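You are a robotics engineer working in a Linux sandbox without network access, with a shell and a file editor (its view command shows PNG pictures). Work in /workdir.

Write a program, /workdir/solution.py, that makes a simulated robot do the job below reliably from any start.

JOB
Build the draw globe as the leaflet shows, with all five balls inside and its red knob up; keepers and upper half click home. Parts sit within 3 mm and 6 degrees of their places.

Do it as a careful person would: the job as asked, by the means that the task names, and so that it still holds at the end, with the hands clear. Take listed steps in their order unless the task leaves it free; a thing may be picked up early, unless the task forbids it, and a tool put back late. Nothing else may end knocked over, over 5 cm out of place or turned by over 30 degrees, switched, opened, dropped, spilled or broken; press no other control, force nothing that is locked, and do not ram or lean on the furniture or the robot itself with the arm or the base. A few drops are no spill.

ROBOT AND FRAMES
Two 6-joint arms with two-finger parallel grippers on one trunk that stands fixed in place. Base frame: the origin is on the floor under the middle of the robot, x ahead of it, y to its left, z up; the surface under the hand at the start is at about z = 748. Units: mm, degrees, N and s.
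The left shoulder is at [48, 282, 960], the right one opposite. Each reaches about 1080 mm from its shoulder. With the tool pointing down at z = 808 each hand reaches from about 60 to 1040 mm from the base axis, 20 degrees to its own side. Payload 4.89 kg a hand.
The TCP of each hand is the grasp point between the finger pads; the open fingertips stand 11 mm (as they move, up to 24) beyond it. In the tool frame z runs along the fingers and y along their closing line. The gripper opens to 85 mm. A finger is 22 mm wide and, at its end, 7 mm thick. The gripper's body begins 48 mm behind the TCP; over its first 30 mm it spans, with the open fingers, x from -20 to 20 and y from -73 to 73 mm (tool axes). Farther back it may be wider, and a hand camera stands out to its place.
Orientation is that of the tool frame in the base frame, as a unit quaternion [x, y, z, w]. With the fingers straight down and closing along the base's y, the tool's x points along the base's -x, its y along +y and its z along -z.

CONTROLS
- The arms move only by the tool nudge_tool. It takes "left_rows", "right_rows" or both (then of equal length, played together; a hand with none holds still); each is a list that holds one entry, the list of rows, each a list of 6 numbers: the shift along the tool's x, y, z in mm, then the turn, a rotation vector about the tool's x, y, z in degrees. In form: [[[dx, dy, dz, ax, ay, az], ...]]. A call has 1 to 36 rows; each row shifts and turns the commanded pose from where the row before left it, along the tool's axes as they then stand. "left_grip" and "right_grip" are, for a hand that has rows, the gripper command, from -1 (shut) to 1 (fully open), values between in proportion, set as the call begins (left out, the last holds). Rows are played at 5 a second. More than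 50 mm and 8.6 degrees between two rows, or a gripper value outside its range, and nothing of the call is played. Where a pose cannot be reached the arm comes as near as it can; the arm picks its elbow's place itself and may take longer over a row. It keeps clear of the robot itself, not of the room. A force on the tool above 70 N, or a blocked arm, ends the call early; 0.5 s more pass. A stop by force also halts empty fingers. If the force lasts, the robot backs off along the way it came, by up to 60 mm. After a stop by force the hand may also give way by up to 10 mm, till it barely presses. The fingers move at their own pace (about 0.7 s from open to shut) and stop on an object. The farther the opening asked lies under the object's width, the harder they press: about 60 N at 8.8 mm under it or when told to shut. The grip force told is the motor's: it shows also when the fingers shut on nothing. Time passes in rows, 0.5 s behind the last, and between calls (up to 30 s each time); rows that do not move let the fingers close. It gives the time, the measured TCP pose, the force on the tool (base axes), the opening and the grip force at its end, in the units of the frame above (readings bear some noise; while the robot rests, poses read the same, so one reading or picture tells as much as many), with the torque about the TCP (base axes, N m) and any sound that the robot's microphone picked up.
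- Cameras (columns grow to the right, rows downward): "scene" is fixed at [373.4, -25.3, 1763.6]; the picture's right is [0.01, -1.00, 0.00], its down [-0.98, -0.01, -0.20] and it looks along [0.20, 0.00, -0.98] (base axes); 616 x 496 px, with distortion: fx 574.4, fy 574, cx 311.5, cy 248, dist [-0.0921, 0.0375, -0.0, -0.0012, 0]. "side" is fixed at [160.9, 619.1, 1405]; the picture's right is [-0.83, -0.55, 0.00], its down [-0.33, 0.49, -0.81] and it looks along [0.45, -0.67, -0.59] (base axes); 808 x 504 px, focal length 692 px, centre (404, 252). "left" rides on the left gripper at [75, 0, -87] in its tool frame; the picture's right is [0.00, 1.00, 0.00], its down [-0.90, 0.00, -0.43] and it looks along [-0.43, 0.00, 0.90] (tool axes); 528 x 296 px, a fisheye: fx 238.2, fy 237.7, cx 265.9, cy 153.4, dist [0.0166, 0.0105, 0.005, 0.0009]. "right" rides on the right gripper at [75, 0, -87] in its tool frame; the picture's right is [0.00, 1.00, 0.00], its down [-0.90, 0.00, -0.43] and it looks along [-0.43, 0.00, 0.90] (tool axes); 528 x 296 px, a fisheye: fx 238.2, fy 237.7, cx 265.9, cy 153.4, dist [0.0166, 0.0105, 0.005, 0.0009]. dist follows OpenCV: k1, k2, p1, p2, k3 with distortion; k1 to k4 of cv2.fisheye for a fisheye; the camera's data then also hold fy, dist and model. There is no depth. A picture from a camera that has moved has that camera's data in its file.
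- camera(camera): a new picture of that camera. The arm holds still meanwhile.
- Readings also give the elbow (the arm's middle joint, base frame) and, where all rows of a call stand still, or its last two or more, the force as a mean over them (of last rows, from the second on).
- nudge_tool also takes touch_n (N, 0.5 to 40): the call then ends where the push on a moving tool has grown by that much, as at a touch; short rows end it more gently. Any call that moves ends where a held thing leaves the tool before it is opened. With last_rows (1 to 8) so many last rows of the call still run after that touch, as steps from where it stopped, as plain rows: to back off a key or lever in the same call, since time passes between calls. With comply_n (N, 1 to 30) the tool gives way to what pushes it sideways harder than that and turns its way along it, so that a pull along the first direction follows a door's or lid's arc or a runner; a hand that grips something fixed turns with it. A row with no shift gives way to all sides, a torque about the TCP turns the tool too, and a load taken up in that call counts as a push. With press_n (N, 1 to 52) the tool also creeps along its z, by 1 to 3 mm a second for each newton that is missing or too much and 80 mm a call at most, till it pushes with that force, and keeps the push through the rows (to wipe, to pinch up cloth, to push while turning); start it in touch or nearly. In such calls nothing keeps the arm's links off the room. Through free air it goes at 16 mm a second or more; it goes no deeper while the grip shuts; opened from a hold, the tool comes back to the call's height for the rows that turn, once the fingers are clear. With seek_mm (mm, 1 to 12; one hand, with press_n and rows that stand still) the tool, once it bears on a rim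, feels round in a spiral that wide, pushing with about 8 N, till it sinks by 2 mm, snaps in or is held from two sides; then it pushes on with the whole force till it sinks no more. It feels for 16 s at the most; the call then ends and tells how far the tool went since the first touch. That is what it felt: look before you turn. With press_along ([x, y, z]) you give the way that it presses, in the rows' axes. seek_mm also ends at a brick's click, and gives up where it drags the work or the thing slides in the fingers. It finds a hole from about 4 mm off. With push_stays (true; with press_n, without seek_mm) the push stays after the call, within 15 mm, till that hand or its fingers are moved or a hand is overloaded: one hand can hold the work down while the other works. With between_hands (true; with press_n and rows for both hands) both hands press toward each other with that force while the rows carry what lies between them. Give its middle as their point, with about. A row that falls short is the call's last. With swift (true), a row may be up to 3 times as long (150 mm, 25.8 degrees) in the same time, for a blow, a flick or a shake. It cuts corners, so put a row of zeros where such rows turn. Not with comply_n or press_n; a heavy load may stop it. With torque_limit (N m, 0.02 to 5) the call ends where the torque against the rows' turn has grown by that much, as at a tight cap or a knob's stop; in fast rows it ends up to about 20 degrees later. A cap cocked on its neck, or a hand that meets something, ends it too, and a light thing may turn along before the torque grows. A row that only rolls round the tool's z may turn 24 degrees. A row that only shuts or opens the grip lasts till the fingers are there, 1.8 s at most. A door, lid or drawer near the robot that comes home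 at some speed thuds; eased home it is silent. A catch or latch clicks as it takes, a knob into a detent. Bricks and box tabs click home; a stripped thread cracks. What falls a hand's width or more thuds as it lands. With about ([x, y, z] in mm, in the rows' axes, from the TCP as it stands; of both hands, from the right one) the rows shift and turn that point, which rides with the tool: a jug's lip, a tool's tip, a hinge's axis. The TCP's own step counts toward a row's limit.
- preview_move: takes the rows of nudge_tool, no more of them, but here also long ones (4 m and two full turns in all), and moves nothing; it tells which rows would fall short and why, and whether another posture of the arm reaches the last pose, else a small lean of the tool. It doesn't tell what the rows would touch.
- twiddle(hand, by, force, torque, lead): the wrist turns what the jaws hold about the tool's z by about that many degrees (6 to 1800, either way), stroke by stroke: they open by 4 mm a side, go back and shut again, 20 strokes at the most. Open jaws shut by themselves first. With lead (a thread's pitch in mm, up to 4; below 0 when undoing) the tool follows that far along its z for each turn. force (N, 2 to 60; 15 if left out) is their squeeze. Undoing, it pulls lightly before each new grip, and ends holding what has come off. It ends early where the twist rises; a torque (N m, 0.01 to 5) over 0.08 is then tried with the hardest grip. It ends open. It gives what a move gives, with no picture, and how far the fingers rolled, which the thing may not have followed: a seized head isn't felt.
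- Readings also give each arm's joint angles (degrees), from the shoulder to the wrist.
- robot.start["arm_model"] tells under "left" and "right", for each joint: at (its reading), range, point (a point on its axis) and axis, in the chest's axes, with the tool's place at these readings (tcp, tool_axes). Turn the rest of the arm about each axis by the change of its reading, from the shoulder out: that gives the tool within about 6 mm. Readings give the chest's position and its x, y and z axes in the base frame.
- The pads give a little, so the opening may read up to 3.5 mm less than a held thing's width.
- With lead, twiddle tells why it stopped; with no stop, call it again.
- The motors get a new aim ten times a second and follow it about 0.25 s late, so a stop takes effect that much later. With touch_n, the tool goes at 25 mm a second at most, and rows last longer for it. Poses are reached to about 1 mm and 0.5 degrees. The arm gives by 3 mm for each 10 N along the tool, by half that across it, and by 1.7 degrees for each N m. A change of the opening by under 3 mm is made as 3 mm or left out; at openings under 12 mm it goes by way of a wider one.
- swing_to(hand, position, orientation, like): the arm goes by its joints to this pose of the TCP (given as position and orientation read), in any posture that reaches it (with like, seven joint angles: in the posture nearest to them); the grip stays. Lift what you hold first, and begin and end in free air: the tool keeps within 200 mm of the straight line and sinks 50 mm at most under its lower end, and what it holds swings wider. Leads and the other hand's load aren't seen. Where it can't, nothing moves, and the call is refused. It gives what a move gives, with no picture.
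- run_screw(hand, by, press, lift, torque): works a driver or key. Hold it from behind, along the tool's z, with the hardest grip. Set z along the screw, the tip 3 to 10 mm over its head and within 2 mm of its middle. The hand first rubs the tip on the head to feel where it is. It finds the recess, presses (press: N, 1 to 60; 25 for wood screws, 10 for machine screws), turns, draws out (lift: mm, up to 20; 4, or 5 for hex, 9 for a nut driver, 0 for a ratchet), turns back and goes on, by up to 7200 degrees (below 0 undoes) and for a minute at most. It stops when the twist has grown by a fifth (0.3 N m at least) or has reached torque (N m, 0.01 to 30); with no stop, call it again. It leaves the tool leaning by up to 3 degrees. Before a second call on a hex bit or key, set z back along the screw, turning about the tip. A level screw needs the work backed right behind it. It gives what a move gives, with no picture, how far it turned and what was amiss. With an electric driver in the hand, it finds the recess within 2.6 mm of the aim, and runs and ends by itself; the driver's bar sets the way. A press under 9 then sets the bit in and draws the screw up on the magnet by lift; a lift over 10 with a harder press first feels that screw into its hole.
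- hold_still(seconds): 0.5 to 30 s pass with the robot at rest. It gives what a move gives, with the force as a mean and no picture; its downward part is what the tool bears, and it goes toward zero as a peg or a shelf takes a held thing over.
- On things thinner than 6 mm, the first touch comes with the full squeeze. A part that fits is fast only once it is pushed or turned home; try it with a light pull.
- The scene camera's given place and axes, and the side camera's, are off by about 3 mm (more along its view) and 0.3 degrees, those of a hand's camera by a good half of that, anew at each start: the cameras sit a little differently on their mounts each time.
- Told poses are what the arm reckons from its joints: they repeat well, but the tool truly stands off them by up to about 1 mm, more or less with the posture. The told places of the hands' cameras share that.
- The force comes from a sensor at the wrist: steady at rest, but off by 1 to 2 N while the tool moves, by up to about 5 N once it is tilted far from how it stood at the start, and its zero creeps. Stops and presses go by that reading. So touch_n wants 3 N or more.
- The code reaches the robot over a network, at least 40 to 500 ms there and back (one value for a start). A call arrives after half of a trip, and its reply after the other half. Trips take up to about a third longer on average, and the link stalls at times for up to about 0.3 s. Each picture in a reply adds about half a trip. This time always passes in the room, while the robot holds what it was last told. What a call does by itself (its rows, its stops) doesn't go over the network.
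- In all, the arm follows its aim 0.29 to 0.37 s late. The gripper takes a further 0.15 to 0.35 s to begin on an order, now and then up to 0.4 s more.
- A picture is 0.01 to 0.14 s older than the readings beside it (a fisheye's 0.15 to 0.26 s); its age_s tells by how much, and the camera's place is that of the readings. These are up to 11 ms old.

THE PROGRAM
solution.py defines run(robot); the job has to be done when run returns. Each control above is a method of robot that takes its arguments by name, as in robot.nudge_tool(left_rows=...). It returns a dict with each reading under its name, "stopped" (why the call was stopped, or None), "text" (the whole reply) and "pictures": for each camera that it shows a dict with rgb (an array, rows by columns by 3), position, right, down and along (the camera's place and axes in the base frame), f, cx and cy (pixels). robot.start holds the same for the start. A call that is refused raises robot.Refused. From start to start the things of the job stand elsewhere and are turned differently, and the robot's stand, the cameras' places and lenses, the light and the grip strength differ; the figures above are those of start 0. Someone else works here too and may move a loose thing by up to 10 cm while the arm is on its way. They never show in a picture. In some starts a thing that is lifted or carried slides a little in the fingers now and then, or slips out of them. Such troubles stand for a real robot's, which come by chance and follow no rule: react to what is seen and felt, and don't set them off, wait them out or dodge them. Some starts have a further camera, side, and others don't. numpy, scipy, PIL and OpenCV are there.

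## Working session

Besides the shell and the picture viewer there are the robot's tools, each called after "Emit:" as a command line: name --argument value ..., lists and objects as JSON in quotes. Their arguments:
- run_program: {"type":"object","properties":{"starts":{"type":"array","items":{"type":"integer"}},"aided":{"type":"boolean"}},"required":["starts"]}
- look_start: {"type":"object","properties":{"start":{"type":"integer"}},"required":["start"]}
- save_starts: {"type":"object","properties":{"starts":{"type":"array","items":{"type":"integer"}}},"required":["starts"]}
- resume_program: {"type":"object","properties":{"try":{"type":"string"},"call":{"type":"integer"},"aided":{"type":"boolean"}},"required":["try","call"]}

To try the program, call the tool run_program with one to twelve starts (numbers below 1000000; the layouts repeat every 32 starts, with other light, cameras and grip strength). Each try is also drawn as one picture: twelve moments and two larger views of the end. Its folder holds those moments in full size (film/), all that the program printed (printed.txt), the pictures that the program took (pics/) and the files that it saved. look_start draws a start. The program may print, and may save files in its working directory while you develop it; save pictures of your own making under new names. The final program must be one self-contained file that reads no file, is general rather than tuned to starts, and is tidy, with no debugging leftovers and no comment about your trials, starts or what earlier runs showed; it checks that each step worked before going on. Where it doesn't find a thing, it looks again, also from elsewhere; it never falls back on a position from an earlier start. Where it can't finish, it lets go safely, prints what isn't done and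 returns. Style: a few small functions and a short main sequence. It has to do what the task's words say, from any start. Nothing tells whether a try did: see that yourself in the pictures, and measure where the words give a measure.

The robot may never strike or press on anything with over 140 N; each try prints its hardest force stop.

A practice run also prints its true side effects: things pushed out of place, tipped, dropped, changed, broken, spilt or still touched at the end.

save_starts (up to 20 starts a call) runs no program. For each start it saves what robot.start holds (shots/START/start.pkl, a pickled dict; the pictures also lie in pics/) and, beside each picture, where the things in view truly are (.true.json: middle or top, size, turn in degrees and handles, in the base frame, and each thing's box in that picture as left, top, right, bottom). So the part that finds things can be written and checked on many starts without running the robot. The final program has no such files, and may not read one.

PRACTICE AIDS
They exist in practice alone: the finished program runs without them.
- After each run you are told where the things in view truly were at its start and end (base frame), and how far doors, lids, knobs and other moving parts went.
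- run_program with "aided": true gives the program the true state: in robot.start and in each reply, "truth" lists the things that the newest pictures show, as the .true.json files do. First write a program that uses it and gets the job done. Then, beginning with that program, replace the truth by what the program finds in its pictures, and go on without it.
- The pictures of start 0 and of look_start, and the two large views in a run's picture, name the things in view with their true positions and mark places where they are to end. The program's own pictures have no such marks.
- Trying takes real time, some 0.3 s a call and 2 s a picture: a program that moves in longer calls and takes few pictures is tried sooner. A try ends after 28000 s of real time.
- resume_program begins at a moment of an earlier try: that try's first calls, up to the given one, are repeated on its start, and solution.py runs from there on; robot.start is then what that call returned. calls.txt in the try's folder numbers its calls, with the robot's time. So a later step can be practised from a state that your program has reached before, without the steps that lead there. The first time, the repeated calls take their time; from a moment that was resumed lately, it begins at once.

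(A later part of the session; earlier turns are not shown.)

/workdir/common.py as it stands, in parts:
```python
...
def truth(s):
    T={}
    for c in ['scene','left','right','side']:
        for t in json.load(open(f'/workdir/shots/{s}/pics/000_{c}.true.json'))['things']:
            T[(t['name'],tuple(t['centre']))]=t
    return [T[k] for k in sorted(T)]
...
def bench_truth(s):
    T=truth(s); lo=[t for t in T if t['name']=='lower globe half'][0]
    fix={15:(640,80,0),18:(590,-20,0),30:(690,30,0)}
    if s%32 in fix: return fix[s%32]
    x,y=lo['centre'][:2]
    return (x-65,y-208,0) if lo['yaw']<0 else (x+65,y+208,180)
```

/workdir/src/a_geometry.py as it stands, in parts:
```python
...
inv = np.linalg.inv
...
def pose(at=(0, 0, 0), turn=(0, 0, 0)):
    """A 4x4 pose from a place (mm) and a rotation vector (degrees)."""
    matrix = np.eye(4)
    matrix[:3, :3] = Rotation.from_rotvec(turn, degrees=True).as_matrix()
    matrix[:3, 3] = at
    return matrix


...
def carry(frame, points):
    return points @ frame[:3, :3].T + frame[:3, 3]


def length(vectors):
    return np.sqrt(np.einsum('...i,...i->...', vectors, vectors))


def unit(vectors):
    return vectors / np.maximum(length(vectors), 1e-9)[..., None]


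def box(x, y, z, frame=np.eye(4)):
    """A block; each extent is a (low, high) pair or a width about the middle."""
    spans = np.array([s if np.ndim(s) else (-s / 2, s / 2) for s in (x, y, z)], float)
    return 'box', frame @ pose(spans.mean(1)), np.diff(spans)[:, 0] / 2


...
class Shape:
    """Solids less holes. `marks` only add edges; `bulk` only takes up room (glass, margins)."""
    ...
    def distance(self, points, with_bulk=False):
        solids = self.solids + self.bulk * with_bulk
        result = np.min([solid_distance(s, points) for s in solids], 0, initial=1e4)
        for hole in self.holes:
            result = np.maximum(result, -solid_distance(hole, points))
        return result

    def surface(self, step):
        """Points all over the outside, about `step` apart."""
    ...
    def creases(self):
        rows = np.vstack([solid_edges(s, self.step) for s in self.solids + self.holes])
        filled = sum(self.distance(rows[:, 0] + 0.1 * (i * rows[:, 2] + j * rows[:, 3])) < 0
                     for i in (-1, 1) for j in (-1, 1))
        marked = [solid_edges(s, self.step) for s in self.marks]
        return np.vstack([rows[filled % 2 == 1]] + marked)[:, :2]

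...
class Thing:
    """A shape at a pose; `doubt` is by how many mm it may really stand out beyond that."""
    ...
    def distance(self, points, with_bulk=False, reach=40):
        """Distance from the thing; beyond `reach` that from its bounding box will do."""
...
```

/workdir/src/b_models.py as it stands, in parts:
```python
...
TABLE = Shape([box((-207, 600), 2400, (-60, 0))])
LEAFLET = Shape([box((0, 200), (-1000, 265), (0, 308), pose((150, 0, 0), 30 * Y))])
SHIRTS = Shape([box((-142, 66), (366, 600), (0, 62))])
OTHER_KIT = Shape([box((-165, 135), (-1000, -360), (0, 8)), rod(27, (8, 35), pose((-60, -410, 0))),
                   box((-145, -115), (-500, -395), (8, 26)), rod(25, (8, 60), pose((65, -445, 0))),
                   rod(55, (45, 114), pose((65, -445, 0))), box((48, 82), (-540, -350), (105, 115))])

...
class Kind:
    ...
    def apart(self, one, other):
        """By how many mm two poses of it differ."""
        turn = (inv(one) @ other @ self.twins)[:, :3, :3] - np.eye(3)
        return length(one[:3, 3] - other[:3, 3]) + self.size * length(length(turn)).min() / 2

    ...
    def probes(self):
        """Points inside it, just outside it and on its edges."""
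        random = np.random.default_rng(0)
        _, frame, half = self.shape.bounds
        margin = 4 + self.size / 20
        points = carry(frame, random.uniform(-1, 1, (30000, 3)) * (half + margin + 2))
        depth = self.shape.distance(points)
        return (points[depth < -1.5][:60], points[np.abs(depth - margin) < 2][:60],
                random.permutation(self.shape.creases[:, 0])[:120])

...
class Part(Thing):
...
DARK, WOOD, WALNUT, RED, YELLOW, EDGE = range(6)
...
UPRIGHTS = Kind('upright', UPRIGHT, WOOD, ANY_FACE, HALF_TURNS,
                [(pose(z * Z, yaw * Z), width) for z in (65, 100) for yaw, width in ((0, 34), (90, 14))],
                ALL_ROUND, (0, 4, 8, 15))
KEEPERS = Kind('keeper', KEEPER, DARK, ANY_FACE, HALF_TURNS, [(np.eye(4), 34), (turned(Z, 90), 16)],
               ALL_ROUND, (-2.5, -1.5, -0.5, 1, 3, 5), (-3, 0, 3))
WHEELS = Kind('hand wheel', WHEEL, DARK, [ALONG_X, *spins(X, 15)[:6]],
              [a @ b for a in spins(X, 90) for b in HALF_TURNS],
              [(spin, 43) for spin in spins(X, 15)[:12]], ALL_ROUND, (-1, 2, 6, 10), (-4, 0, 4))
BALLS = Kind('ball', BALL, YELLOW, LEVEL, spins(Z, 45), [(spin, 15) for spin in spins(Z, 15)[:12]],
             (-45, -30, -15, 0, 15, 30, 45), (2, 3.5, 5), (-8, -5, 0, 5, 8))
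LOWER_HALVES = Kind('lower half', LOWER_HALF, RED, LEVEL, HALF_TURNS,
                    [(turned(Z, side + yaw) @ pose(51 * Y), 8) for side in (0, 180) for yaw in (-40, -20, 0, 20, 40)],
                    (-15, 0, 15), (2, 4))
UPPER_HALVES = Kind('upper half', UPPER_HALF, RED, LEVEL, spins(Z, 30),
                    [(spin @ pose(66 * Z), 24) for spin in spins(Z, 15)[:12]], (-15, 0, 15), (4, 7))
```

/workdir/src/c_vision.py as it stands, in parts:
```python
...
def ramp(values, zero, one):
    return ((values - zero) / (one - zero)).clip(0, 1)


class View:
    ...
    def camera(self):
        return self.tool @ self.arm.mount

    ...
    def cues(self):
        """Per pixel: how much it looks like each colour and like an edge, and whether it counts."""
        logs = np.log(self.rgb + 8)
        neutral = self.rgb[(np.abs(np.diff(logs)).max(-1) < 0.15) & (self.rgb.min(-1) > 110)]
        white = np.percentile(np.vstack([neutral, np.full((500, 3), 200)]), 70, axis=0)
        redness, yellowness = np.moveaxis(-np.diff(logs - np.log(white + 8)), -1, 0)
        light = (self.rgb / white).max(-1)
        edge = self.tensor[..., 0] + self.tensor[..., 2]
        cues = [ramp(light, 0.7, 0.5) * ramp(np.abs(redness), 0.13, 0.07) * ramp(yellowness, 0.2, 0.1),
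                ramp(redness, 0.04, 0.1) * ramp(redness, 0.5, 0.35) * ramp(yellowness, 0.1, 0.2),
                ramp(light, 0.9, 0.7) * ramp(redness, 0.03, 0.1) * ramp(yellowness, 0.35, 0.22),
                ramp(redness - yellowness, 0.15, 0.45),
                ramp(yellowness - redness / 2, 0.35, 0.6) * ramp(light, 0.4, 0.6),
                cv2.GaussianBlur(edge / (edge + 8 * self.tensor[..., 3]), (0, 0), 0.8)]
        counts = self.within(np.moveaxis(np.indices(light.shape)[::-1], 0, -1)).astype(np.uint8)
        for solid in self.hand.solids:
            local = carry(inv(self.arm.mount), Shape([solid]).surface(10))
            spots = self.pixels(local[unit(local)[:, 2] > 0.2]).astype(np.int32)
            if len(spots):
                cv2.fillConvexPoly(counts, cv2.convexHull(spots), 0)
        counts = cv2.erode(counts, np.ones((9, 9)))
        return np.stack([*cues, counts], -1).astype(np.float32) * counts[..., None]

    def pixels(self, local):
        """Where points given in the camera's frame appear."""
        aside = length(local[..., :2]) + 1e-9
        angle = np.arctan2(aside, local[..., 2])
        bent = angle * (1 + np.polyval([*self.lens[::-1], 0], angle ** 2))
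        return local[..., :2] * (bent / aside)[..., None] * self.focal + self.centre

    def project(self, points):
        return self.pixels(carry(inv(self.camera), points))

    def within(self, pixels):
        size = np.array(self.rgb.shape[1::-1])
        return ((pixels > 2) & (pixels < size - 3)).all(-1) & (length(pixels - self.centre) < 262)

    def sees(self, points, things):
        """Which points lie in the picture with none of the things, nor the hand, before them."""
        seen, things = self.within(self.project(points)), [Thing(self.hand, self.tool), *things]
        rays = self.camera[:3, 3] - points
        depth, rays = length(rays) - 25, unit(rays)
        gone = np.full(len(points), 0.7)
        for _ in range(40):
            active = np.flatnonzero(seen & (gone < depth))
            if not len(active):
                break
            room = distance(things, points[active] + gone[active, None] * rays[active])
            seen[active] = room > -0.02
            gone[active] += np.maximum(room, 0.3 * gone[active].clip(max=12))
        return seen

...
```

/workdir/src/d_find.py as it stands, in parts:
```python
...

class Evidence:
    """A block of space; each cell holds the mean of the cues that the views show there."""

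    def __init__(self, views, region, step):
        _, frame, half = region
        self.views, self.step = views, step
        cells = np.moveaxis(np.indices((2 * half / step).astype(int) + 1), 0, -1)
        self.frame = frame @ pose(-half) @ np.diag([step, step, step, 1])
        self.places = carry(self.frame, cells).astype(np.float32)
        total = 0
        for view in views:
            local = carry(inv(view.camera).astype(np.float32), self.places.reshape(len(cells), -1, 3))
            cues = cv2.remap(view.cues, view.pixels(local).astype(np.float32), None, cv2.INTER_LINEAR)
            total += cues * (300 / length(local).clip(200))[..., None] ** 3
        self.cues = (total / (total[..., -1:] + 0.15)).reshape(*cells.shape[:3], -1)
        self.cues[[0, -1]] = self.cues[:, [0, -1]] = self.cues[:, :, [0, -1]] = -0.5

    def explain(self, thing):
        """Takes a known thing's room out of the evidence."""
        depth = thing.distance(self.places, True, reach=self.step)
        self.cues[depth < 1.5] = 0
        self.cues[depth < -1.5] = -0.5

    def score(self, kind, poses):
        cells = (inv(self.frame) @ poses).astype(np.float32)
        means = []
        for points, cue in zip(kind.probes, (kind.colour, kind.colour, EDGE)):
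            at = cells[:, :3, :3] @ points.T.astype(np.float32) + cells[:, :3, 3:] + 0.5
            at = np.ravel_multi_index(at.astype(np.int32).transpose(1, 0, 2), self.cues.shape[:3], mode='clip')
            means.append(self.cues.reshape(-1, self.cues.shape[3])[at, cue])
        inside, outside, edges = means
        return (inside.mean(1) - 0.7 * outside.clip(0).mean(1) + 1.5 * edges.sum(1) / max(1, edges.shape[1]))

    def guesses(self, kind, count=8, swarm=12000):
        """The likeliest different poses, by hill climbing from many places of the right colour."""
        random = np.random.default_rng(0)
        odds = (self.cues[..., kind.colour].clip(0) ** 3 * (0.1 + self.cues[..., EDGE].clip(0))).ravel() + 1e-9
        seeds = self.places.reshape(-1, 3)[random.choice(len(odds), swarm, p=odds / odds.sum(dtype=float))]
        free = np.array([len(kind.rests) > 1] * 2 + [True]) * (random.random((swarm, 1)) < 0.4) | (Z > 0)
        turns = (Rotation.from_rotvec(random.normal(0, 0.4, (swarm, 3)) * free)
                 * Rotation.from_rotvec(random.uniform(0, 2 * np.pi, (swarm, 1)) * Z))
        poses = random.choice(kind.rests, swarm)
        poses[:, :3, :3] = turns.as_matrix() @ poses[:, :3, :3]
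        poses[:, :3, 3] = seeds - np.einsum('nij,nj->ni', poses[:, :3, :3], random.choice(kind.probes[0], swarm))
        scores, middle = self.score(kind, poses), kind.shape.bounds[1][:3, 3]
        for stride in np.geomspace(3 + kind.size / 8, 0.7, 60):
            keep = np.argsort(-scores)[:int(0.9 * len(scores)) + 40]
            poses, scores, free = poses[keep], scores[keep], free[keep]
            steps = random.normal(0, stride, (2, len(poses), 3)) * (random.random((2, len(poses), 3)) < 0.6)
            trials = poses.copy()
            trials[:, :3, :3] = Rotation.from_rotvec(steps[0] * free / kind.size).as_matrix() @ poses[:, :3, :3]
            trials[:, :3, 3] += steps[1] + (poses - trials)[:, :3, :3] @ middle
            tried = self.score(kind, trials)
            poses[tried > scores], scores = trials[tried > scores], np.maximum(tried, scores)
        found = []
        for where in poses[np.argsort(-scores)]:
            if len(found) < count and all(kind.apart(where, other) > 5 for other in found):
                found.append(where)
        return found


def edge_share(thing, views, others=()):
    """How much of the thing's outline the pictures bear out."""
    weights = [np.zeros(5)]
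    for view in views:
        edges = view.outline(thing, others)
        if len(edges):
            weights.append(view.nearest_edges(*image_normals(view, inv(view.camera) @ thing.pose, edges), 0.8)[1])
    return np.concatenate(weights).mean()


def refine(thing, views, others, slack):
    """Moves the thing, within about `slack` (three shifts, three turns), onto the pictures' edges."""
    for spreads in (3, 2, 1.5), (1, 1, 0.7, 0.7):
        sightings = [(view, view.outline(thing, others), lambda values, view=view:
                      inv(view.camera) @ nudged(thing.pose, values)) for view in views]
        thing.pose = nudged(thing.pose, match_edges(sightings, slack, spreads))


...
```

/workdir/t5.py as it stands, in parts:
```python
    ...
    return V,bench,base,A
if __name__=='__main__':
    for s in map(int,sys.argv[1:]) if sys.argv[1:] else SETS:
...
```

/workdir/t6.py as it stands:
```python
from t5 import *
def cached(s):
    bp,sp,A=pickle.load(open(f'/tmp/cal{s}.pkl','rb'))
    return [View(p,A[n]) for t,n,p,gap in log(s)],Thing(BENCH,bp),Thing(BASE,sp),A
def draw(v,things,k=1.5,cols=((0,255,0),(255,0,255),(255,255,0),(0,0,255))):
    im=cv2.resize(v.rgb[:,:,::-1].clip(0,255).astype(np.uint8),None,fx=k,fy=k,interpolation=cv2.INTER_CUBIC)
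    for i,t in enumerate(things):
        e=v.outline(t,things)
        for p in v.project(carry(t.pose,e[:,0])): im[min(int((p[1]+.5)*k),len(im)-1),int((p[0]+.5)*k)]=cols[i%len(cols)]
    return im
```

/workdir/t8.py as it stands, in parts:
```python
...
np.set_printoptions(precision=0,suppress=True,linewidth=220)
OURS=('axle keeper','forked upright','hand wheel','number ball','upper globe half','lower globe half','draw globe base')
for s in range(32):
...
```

View /workdir/v/m1.png

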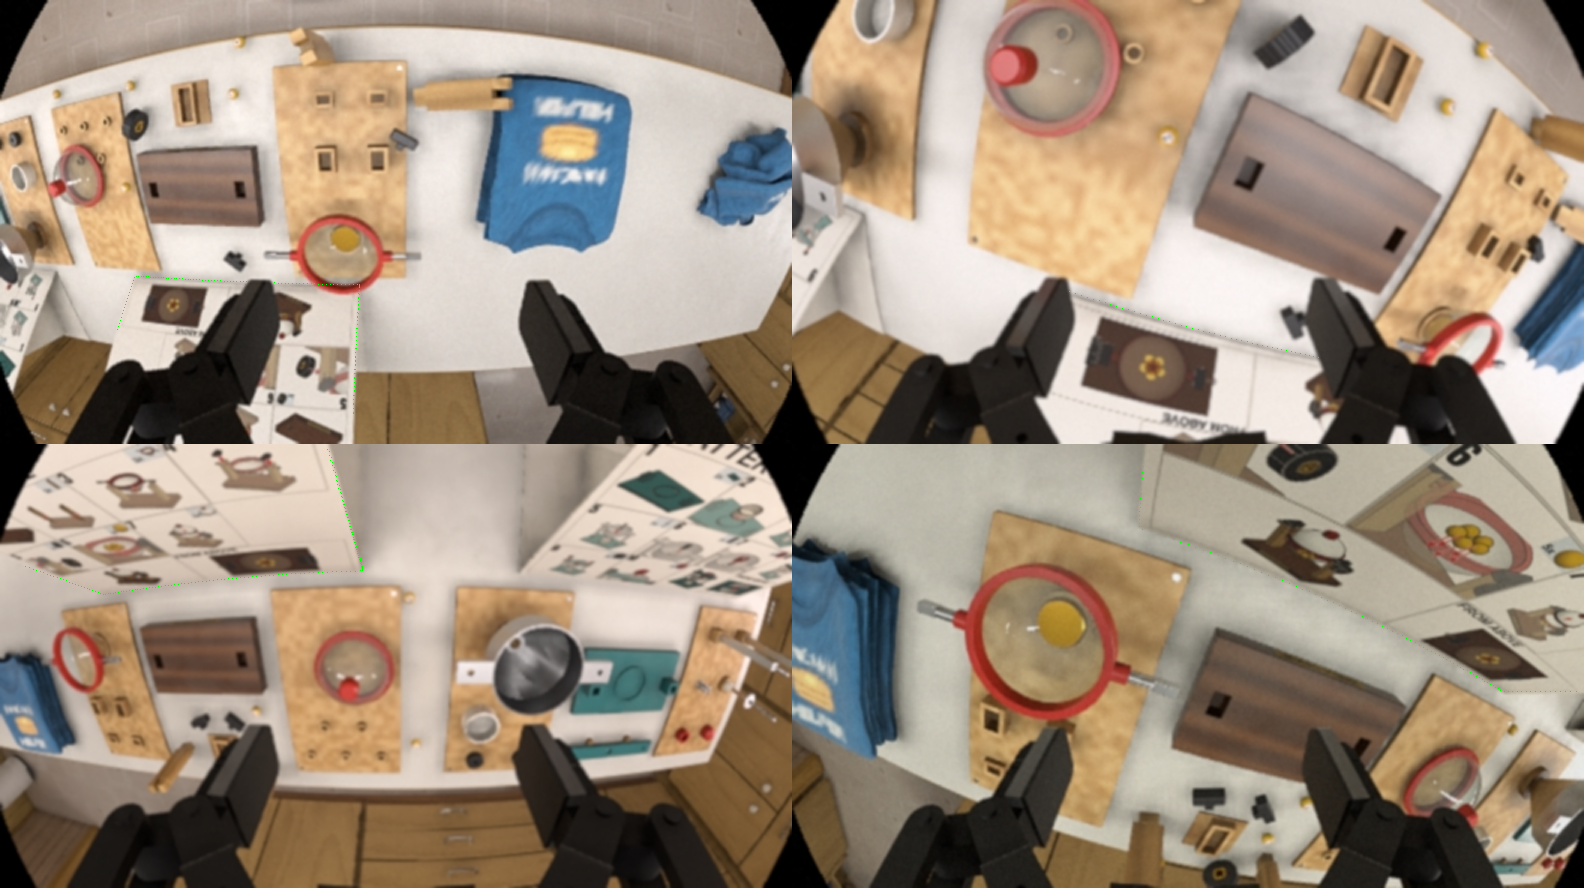

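```bash
cd /workdir && python - <<'E'
b=open('/workdir/src/b_models.py').read()
b=b.replace('''LEAFLET = Shape([box((0, 200), (-1000, 265), (0, 308), pose((150, 0, 0), 30 * Y))])''','''LEANING = pose(154 * X, 28.5 * Y)
LEAFLET = Shape([box((0, 3), 420, (0, 306), LEANING)], bulk=[box((0, 200), 420, (0, 306), LEANING)], step=8)''')
b=b.replace('''box((48, 82), (-540, -350), (105, 115))])''','''box((48, 82), (-540, -350), (105, 115)),
                   box((0, 200), (-1000, -400), (0, 306), LEANING)])''')
open('/workdir/src/b_models.py','w').write(b)
E
cat > t9.py <<'E'
from t6 import *
NAME={'upright':'forked upright','keeper':'axle keeper','hand wheel':'hand wheel','ball':'number ball','lower half':'lower globe half','upper half':'upper globe half'}
def terr(s,p,off):
    c=carry(p.pose,p.shape.bounds[1][:3,3]); T=[t for t in common.truth(s) if t['name']==NAME[p.kind.name]]
    t=min(T,key=lambda t:length(t['centre']-c)); tilt=np.degrees(np.arccos(p.pose[2,2].clip(-1,1)))
    if p.kind is WHEELS: tilt=np.degrees(np.arcsin(abs(p.pose[2,0].clip(-1,1))))
    return c-off-t['centre'],tilt-t['tilt']
if __name__=='__main__':
  for s in map(int,sys.argv[1:]) if sys.argv[1:] else SETS:
    V,bench,base,A=cached(s); B=bench.pose; t0=time.time()
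    off=B[:3,3]-[*common.bench_truth(s)[:2],740]
    c=[Thing(LEAFLET,B@pose(y*Y)) for y in range(-60,61,3)]; lf=max(c,key=lambda t:edge_share(t,V))
    known=[Thing(TABLE,B),bench,base,lf,Thing(OTHER_KIT,B)]
    E=Evidence(V,box((-225,200),(-420,420),(-6,135),B),3)
    for k in known: E.explain(k)
    print(s,'leaflet',(inv(B)@lf.pose)[1,3].round(),f'{time.time()-t0:.1f}s')
    for kind,n in (UPPER_HALVES,1),(LOWER_HALVES,1),(WHEELS,1),(UPRIGHTS,2),(KEEPERS,2),(BALLS,5):
        for i in range(n+1):
            t0=time.time(); C=[]
            for w in E.guesses(kind,4):
                p=Part(kind,w.copy()); s0=E.score(kind,w[None])[0]; refine(p,V,known,(3,3,3,5,5,5)); C.append((edge_share(p,V,known),s0,E.score(kind,p.pose[None])[0],p))
            e,s0,s1,p=max(C,key=lambda c:c[0]+c[2]); d,dt=terr(s,p,off)
            print(f"  {'extra ' if i==n else ''}{kind.name} edge {e:.2f} vol {s0:.2f}>{s1:.2f} rank {[c[3] for c in C].index(p)} err {d.round(0)} {dt:.0f} {time.time()-t0:.1f}s",'BAD' if i<n and (length(d[:2])>4 or abs(dt)>8 and kind is not BALLS) else '')
            if i<n: known.append(p); E.explain(p)
E
python t9.py 1 17
```

```text
1 leaflet 12.0 5.6s
  upper half edge 0.58 vol 1.51>1.38 rank 2 err [  0.   1. -22.] 0 3.9s 
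  extra upper half edge 0.38 vol 1.34>1.30 rank 1 err [110. 449.  21.] 1 4.0s 
  lower half edge 0.62 vol 1.74>1.72 rank 0 err [ 0.  0. 22.] 0 4.4s 
  extra lower half edge 0.19 vol 1.10>1.02 rank 3 err [-6. -1. 37.] 4 4.6s 
  hand wheel edge 0.66 vol 1.81>1.73 rank 1 err [1. 0. 0.] 0 3.2s 
  extra hand wheel edge 0.36 vol 1.48>1.42 rank 0 err [-36. 450.   6.] 13 2.7s 
  upright edge 0.37 vol 1.44>1.56 rank 0 err [ 1.  1. -0.] 14 3.3s BAD
  upright edge 0.25 vol 1.34>1.24 rank 2 err [  27. -376.  -40.] 93 3.6s BAD
  extra upright edge 0.21 vol 1.35>1.34 rank 1 err [-13. -11.  49.] 54 3.5s 
  keeper edge 0.33 vol 1.86>1.84 rank 1 err [ 2. -2.  5.] 80 3.8s BAD
  keeper edge 0.30 vol 1.79>1.69 rank 2 err [-3.  2.  4.] 79 3.6s BAD
  extra keeper edge 0.29 vol 1.41>1.36 rank 3 err [-81.  91.   2.] 70 2.9s 
  ball edge 0.10 vol 0.57>0.56 rank 1 err [145. 191. 121.] 0 1.8s BAD
  ball edge 0.14 vol 0.57>0.55 rank 1 err [151. 188. 110.] 0 2.3s BAD
  ball edge 0.20 vol 0.55>0.50 rank 2 err [207. 139.  19.] 0 2.7s BAD
  ball edge 0.14 vol 0.54>0.45 rank 3 err [192. 132.  19.] 0 2.8s BAD
  ball edge 0.13 vol 0.57>0.46 rank 0 err [241.  63. 120.] 0 2.1s BAD
  extra ball edge 0.06 vol 0.52>0.41 rank 2 err [162. 184.  96.] 1 3.0s 
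17 leaflet 0.0 6.3s
  upper half edge 0.62 vol 1.51>1.21 rank 2 err [  0.  -0. -23.] 0 4.1s 
  extra upper half edge 0.37 vol 1.14>1.12 rank 1 err [ 44. 443.  27.] 5 3.6s 
  lower half edge 0.68 vol 1.68>1.73 rank 3 err [ 0. -0. 23.] 0 4.4s 
  extra lower half edge 0.22 vol 1.30>1.12 rank 0 err [-2.  2. 36.] 2 4.6s 
  hand wheel edge 0.74 vol 1.54>1.16 rank 0 err [-0.  0. -0.] -0 3.2s 
  extra hand wheel edge 0.26 vol 1.48>1.48 rank 2 err [-19. 164.  14.] -86 3.3s 
  upright edge 0.53 vol 1.36>1.51 rank 0 err [-0.  1.  1.] 1 3.7s 
  upright edge 0.63 vol 1.42>1.40 rank 0 err [ 0.  0. -0.] 0 3.6s 
  extra upright edge 0.31 vol 1.24>1.24 rank 0 err [ 224. -275.   23.] 42 3.5s 
  keeper edge 0.56 vol 1.83>1.71 rank 1 err [ 1. -0. -0.] 2 3.3s 
  keeper edge 0.55 vol 1.89>1.51 rank 0 err [1. 0. 0.] -2 3.2s 
  extra keeper edge 0.21 vol 1.61>1.56 rank 2 err [ 186. -274.   44.] -6 3.2s 
  ball edge 0.67 vol 0.89>0.82 rank 0 err [ 1. -1. -1.] -134 0.8s 
  ball edge 0.15 vol 0.74>0.65 rank 2 err [109.  43. 110.] 0 1.9s BAD
  ball edge 0.28 vol 0.68>0.48 rank 2 err [-0. -0. -0.] -32 2.5s 
  ball edge 0.15 vol 0.67>0.53 rank 0 err [115.  39. 101.] 1 1.6s BAD
  ball edge 0.12 vol 0.64>0.24 rank 2 err [119.  39.  92.] 0 1.6s BAD
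  extra ball edge 0.67 vol 0.64>-0.44 rank 0 err [ 1. -1. -1.] -134 0.9s 
```

```bash
cd /workdir && python - <<'E'
c=open('/workdir/src/c_vision.py').read()
c=c.replace('''        edge = self.tensor[..., 0] + self.tensor[..., 2]
''','''        edge = np.sqrt(self.tensor[..., 0] + self.tensor[..., 2])
        around = cv2.GaussianBlur(edge, (0, 0), 3)
''').replace('''cv2.GaussianBlur(edge / (edge + 8 * self.tensor[..., 3]), (0, 0), 0.8)]''','''cv2.GaussianBlur((edge - around) / (around + 1.5 * np.sqrt(self.tensor[..., 3])), (0, 0), 0.7)]''')
open('/workdir/src/c_vision.py','w').write(c)
b=open('/workdir/src/b_models.py').read()
b=b.replace('''        """Points inside it, just outside it and on its edges."""''','''        """Points inside it, just outside it, on its edges and on its surface."""''')
b=b.replace('''                random.permutation(self.shape.creases[:, 0])[:120])''','''                random.permutation(self.shape.creases[:, 0])[:120],
                random.permutation(self.shape.surface(2 + self.size / 4))[:100])''')
open('/workdir/src/b_models.py','w').write(b)
d=open('/workdir/src/d_find.py').read()
i,j=d.index('class Evidence'),d.index('def edge_share')
d=d[:i]+'''class Evidence:
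    """A block of space; each cell holds the mean of the cues that the views show there."""

    def __init__(self, views, region, step, supports, known=()):
        _, frame, half = region
        cells = np.moveaxis(np.indices((2 * half / step).astype(int) + 1), 0, -1)
        self.frame = frame @ pose(-half) @ np.diag([step, step, step, 1])
        self.places = carry(self.frame, cells).astype(np.float32)
        total = 0
        for view in views:
            local = carry(inv(view.camera).astype(np.float32), self.places.reshape(len(cells), -1, 3))
            cues = cv2.remap(view.cues, view.pixels(local).astype(np.float32), None, cv2.INTER_LINEAR)
            total += cues * (300 / length(local).clip(250))[..., None] ** 3
        self.cues = (total / (total[..., -1:] + 0.3)).reshape(*cells.shape[:3], -1)
        self.cues[[0, -1]] = self.cues[:, [0, -1]] = self.cues[:, :, [0, -1]] = -0.5
        for thing in *supports, *known:
            self.explain(thing)
        self.cues[..., -1] = distance(supports, self.places, True)

    def explain(self, thing):
        """Takes a known thing's room out of the evidence."""
        depth = thing.distance(self.places, True, reach=2)
        self.cues[depth < 1, :-1] = self.cues[depth < 1, :-1].clip(max=0)
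        self.cues[depth < -1.5, :-1] = -0.5

    def score(self, kind, poses):
        """High where a part has its colour inside, none outside, edges on its own, and a support."""
        cells = (inv(self.frame) @ poses).astype(np.float32)
        values = []
        for points, cue in zip(kind.probes, (kind.colour, kind.colour, EDGE, -1)):
            at = cells[:, :3, :3] @ points.T.astype(np.float32) + cells[:, :3, 3:] + 0.5
            at = np.ravel_multi_index(at.astype(np.int32).transpose(1, 0, 2), self.cues.shape[:3], mode='clip')
            values.append(self.cues.reshape(-1, self.cues.shape[3])[at, cue])
        inside, outside, edges, room = values
        return (inside.mean(1) - 0.7 * outside.clip(0).mean(1) + 2 * edges.sum(1) / max(1, edges.shape[1])
                - 0.04 * (np.abs(room.min(1)) - 1.5).clip(0))

    def guesses(self, kind, count, swarm=12000):
        """The likeliest different poses, by hill climbing from many places of the right colour."""
        random = np.random.default_rng(0)
        odds = self.cues[..., kind.colour].clip(0) ** 2 * (0.03 + self.cues[..., EDGE].clip(0))
        odds = (odds * (self.cues[..., -1] < 2 * kind.size)).ravel() + 1e-9
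        seeds = self.places.reshape(-1, 3)[random.choice(len(odds), swarm, p=odds / odds.sum(dtype=float))]
        leaning = (random.random(swarm) < 0.4) & (len(kind.rests) > 1)
        free = leaning[:, None] | (Z > 0)
        turns = (Rotation.from_rotvec(random.normal(0, 0.4, (swarm, 3)) * free)
                 * Rotation.from_rotvec(random.uniform(0, 2 * np.pi, (swarm, 1)) * Z))
        poses = random.choice(kind.rests, swarm)
        poses[:, :3, :3] = turns.as_matrix() @ poses[:, :3, :3]
        poses[:, :3, 3] = seeds - np.einsum('nij,nj->ni', poses[:, :3, :3], random.choice(kind.probes[0], swarm))
        scores, middle = np.full(swarm, -np.inf), kind.shape.bounds[1][:3, 3]
        for stride in np.geomspace(3 + kind.size / 10, 0.5, 80):
            steps = random.normal(0, stride, (2, len(poses), 3)) * (random.random((2, len(poses), 3)) < 0.6)
            trials = poses.copy()
            trials[:, :3, :3] = Rotation.from_rotvec(steps[0] * free / kind.size).as_matrix() @ poses[:, :3, :3]
            trials[:, :3, 3] += steps[1] + (poses - trials)[:, :3, :3] @ middle
            tried = self.score(kind, trials) - 0.03 * free[:, 0]
            poses[tried > scores], scores = trials[tried > scores], np.maximum(tried, scores)
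            keep = np.argsort(-scores)[:int(0.92 * len(scores)) + 40]
            poses, scores, free = poses[keep], scores[keep], free[keep]
        found = []
        for where in poses:
            if len(found) < count and all(kind.apart(where, other) > 3 + kind.size / 5 for other in found):
                found.append(where)
        return found


def telling(views, point, count=5):
    """The few views that show a point from nearest."""
    views = [view for view in views if view.sees(point[None], [])[0]]
    return sorted(views, key=lambda view: length(view.camera[:3, 3] - point))[:count]


'''+d[j:]
open('/workdir/src/d_find.py','w').write(d)
c=open('/workdir/src/c_vision.py').read()
c=c.replace('''        seen, things = self.within(self.project(points)), [Thing(self.hand, self.tool), *things]
        rays = self.camera[:3, 3] - points
        depth, rays = length(rays) - 25, unit(rays)
''','''        seen, rays = self.within(self.project(points)), self.camera[:3, 3] - points
        sight = points[::10, None] + np.linspace(0, 1, 20)[:, None] * rays[::10, None]
        things = [thing for thing in (Thing(self.hand, self.tool), *things)
                  if thing.distance(sight, reach=-np.inf).min(initial=np.inf) < 20]
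        depth, rays = length(rays) - 25, unit(rays)
''')
open('/workdir/src/c_vision.py','w').write(c)
t=open('/workdir/t9.py').read()
t=t.replace("E=Evidence(V,box((-225,200),(-420,420),(-6,135),B),3)\n    for k in known: E.explain(k)","E=Evidence(V,box((-225,200),(-420,420),(-7.5,135),B),3,known[:3],known[3:])")
t=t.replace("refine(p,V,known,(3,3,3,5,5,5)); C.append((edge_share(p,V,known)","W=telling(V,w[:3,3]); refine(p,W,known,(3,3,3,5,5,5)); C.append((edge_share(p,W,known)").replace("E.guesses(kind,4)","E.guesses(kind,6)")
t=t.replace("max(C,key=lambda c:c[0]+c[2])","max(C,key=lambda c:c[0]+c[1])")
open('/workdir/t9.py','w').write(t)
E
python t9.py 1 17
```

```text
1 leaflet 12.0 6.7s
  upper half edge 0.60 vol 0.94>0.90 rank 0 err [  0.   0. -23.] 0 2.9s 
  extra upper half edge 0.08 vol 0.47>0.25 rank 0 err [113. 394. -22.] 3 3.1s 
  lower half edge 0.63 vol 1.10>1.08 rank 0 err [ 0.  0. 22.] 0 3.0s 
  extra lower half edge 0.34 vol 0.41>-0.14 rank 0 err [-0. -3. 26.] 1 3.4s 
  hand wheel edge 0.69 vol 1.04>0.96 rank 0 err [1. 0. 0.] 0 2.1s 
  extra hand wheel edge 0.35 vol 0.79>0.61 rank 0 err [-36. 442.   7.] 10 1.6s 
  upright edge 0.31 vol 0.83>-0.02 rank 0 err [  29. -431.  -50.] 95 2.6s BAD
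  upright edge 0.32 vol 0.86>-0.39 rank 0 err [  28. -378.  -48.] 100 2.7s BAD
  extra upright edge 0.28 vol 0.73>0.41 rank 3 err [ 6.  5. -6.] 2 2.5s 
  keeper edge 0.54 vol 1.24>1.20 rank 0 err [-1.  1.  0.] -1 2.3s 
  keeper edge 0.56 vol 1.05>0.93 rank 0 err [ 0.  0. -0.] 3 2.4s 
  extra keeper edge 0.27 vol 0.67>0.49 rank 0 err [-81.  45.   9.] 29 1.8s 
  ball edge 0.19 vol 0.52>0.33 rank 0 err [206. 139.  20.] 0 1.5s BAD
  ball edge 0.20 vol 0.52>0.43 rank 0 err [194. 141.  16.] 0 1.5s BAD
  ball edge 0.42 vol 0.41>0.19 rank 1 err [1. 0. 1.] 1 1.4s 
  ball edge 0.34 vol 0.41>0.34 rank 1 err [ 0. -0. -1.] 1 1.8s 
  ball edge 0.30 vol 0.38>0.05 rank 1 err [207. 149.  12.] 0 1.5s BAD
  extra ball edge 0.18 vol 0.41>0.21 rank 0 err [192. 131.  16.] 0 1.3s 
17 leaflet 0.0 7.4s
  upper half edge 0.65 vol 0.93>0.90 rank 0 err [ -0.   0. -22.] 0 3.1s 
  extra upper half edge 0.11 vol 0.41>0.33 rank 2 err [ 88. 446. -19.] 2 3.1s 
  lower half edge 0.72 vol 1.23>1.19 rank 0 err [ 0. -0. 22.] 0 2.9s 
  extra lower half edge 0.62 vol 0.46>-0.48 rank 3 err [ 0. -0. 23.] 0 3.2s 
  hand wheel edge 0.75 vol 0.86>0.73 rank 0 err [-0. -0. -0.] -1 2.0s 
  extra hand wheel edge 0.51 vol 0.76>0.64 rank 3 err [ -54. -339.   16.] -89 1.8s 
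  upright edge 0.61 vol 0.94>0.89 rank 0 err [ 0.  0. -0.] 0 2.9s 
  upright edge 0.54 vol 0.87>0.88 rank 0 err [ 0. -0. -1.] 2 2.6s 
  extra upright edge 0.35 vol 0.78>0.31 rank 2 err [   6. -121.  -47.] 95 2.5s 
  keeper edge 0.61 vol 1.04>1.02 rank 3 err [ 1. -0. -0.] 3 2.1s 
  keeper edge 0.55 vol 1.08>1.04 rank 0 err [1. 0. 0.] -2 1.9s 
  extra keeper edge 0.24 vol 0.61>0.25 rank 0 err [ 3.  1. 14.] 50 1.7s 
  ball edge 0.72 vol 0.85>0.83 rank 0 err [ 1. -1. -1.] -135 0.7s 
  ball edge 0.37 vol 0.73>0.25 rank 0 err [-0. -0. -3.] -32 0.6s 
  ball edge 0.52 vol 0.46>0.37 rank 2 err [1. 0. 1.] 0 1.1s 
  ball edge 0.40 vol 0.50>0.44 rank 0 err [ 0.  0. -1.] 0 1.0s 
  ball edge 0.38 vol 0.44>-0.40 rank 1 err [-1. -1. -9.] -17 0.9s 
  extra ball edge 0.35 vol 0.42>-0.38 rank 0 err [-0. -0. -0.] -32 1.5s 
```

```bash
cd /workdir && python - <<'E'
d=open('/workdir/src/d_find.py').read()
d=d.replace('''        self.cues[depth < 1, :-1] = self.cues[depth < 1, :-1].clip(max=0)
''','''        self.cues[depth < 1, :-1] = self.cues[depth < 1, :-1].clip(max=-0.01)
''')
d=d.replace('''        return (inside.mean(1) - 0.7 * outside.clip(0).mean(1) + 2 * edges.sum(1) / max(1, edges.shape[1])
''','''        return (inside.mean(1) - outside.clip(0).sum(1) / ((outside >= 0).sum(1) + 1)
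                + 2 * edges.sum(1) / max(1, edges.shape[1])
''')
open('/workdir/src/d_find.py','w').write(d)
E
python t9.py 1 > /tmp/a.txt & cd /workdir; python t9.py 8 > /tmp/b.txt; wait; cat /tmp/a.txt /tmp/b.txt
```

```text
1 leaflet 12.0 9.4s
  upper half edge 0.60 vol 0.89>0.84 rank 0 err [  0.   0. -23.] 0 3.2s 
  extra upper half edge 0.14 vol 0.36>0.25 rank 3 err [-69.  77. -14.] 1 3.1s 
  lower half edge 0.63 vol 1.05>1.03 rank 0 err [ 0.  0. 22.] 0 3.0s 
  extra lower half edge 0.35 vol 0.37>-0.17 rank 1 err [ 0. -4. 26.] 1 3.4s 
  hand wheel edge 0.70 vol 0.96>0.87 rank 0 err [1. 0. 0.] 0 2.1s 
  extra hand wheel edge 0.34 vol 0.79>0.51 rank 1 err [-36. 442.   7.] 12 1.6s 
  upright edge 0.61 vol 0.60>0.56 rank 1 err [ 0.  0. -0.] 0 2.6s 
  upright edge 0.36 vol 0.62>0.62 rank 0 err [  17. -431.  -33.] 90 2.8s BAD
  extra upright edge 0.33 vol 0.77>0.72 rank 0 err [ 0. 12.  6.] -6 2.6s 
  keeper edge 0.54 vol 1.13>1.07 rank 0 err [-1.  1.  0.] -1 2.4s 
  keeper edge 0.56 vol 0.90>0.82 rank 1 err [ 0.  0. -0.] 3 2.3s 
  extra keeper edge 0.27 vol 0.61>0.39 rank 0 err [-82.  50.  10.] 47 2.0s 
  ball edge 0.41 vol 0.39>0.20 rank 0 err [1. 0. 1.] 2 0.8s 
  ball edge 0.34 vol 0.38>0.31 rank 0 err [ 1. -0. -1.] 0 1.0s 
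  ball edge 0.19 vol 0.34>0.16 rank 0 err [211. 142.  14.] 0 1.0s BAD
  ball edge 0.65 vol 0.30>0.18 rank 3 err [0. 0. 0.] 1 1.8s 
  ball edge 0.59 vol 0.28>0.17 rank 5 err [ 1.  0. -0.] 0 1.9s 
  extra ball edge 0.17 vol 0.32>0.10 rank 1 err [193. 132.  19.] 0 1.7s 
8 leaflet -12.0 9.5s
  upper half edge 0.60 vol 0.89>0.84 rank 0 err [  0.   0. -22.] 0 3.2s 
  extra upper half edge 0.09 vol 0.37>0.33 rank 1 err [ 23. 389. -22.] 1 3.2s 
  lower half edge 0.59 vol 0.97>0.99 rank 0 err [ 0. -0. 22.] 0 3.1s 
  extra lower half edge 0.40 vol 0.37>-0.40 rank 0 err [ 0. -2. 24.] 1 3.3s 
  hand wheel edge 0.64 vol 0.70>0.62 rank 4 err [1. 1. 0.] 0 2.3s 
  extra hand wheel edge 0.27 vol 0.72>0.10 rank 3 err [-250.  -22.  -11.] 1 2.2s 
  upright edge 0.58 vol 0.74>0.71 rank 0 err [ 1.  0. -0.] 0 2.6s 
  upright edge 0.38 vol 0.63>-0.08 rank 1 err [ -63. -257.  -45.] 92 2.7s BAD
  extra upright edge 0.18 vol 0.56>-0.59 rank 1 err [-52.  99. -51.] 90 2.7s 
  keeper edge 0.54 vol 1.19>1.08 rank 0 err [-0. -0.  0.] 1 2.0s 
  keeper edge 0.56 vol 1.06>1.02 rank 0 err [ 1. -0.  1.] -2 2.2s 
  extra keeper edge 0.37 vol 0.43>-0.62 rank 3 err [ -64. -185.  -10.] -180 2.0s 
  ball edge 0.69 vol 0.83>0.81 rank 0 err [0. 0. 0.] -170 0.8s 
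  ball edge 0.19 vol 0.33>-0.03 rank 0 err [227. 128.  12.] -171 1.6s BAD
  ball edge 0.16 vol 0.32>0.18 rank 0 err [209. 127.  16.] -171 2.0s BAD
  ball edge 0.17 vol 0.35>-0.05 rank 0 err [-43. 249.  14.] 0 1.8s BAD
  ball edge 0.64 vol 0.24>0.19 rank 3 err [ 1. -0. -0.] 0 1.8s 
  extra ball edge 0.54 vol 0.24>0.13 rank 4 err [0. 0. 0.] 1 1.9s 
```

```bash
cd /workdir && python - <<'E'
c=open('/workdir/src/c_vision.py').read()
c=c.replace('''                ramp(redness, 0.04, 0.1) * ramp(redness, 0.5, 0.35) * ramp(yellowness, 0.1, 0.2),
''','''                wood * (0.5 + 0.5 * ramp(light / np.median([1, *light[wood > 0.9]]), 0.92, 0.78)),
''').replace('''        cues = [ramp(light''','''        wood = ramp(redness, 0.04, 0.1) * ramp(redness, 0.5, 0.35) * ramp(yellowness, 0.1, 0.2)
        cues = [ramp(light''').replace('''ramp(yellowness - redness / 2, 0.35, 0.6) * ramp(light, 0.4, 0.6),''','''cv2.dilate(ramp(yellowness - redness, 0.2, 0.35) * ramp(light, 0.5, 0.7), np.ones((3, 3))),''')
open('/workdir/src/c_vision.py','w').write(c)
E
cat > t4.py <<'E'
from t6 import *
rows=[]
for s,i in [(8,2),(8,5),(1,11),(27,5),(14,3)]:
    V=cached(s)[0]; v=V[i]; c=v.cues
    a=v.rgb[:,:,::-1]*(0.5+0.5*c[...,6:])
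    b=np.stack([c[...,DARK],c[...,YELLOW],c[...,WOOD]],-1)*255
    d=np.stack([c[...,EDGE]]*3,-1)*200+80
    rows.append(np.hstack([a,b,d])[:250])
cv2.imwrite('v/m1.png',np.vstack(rows).clip(0,255).astype(np.uint8))
E
python t4.py
```

```text
(no output)
```

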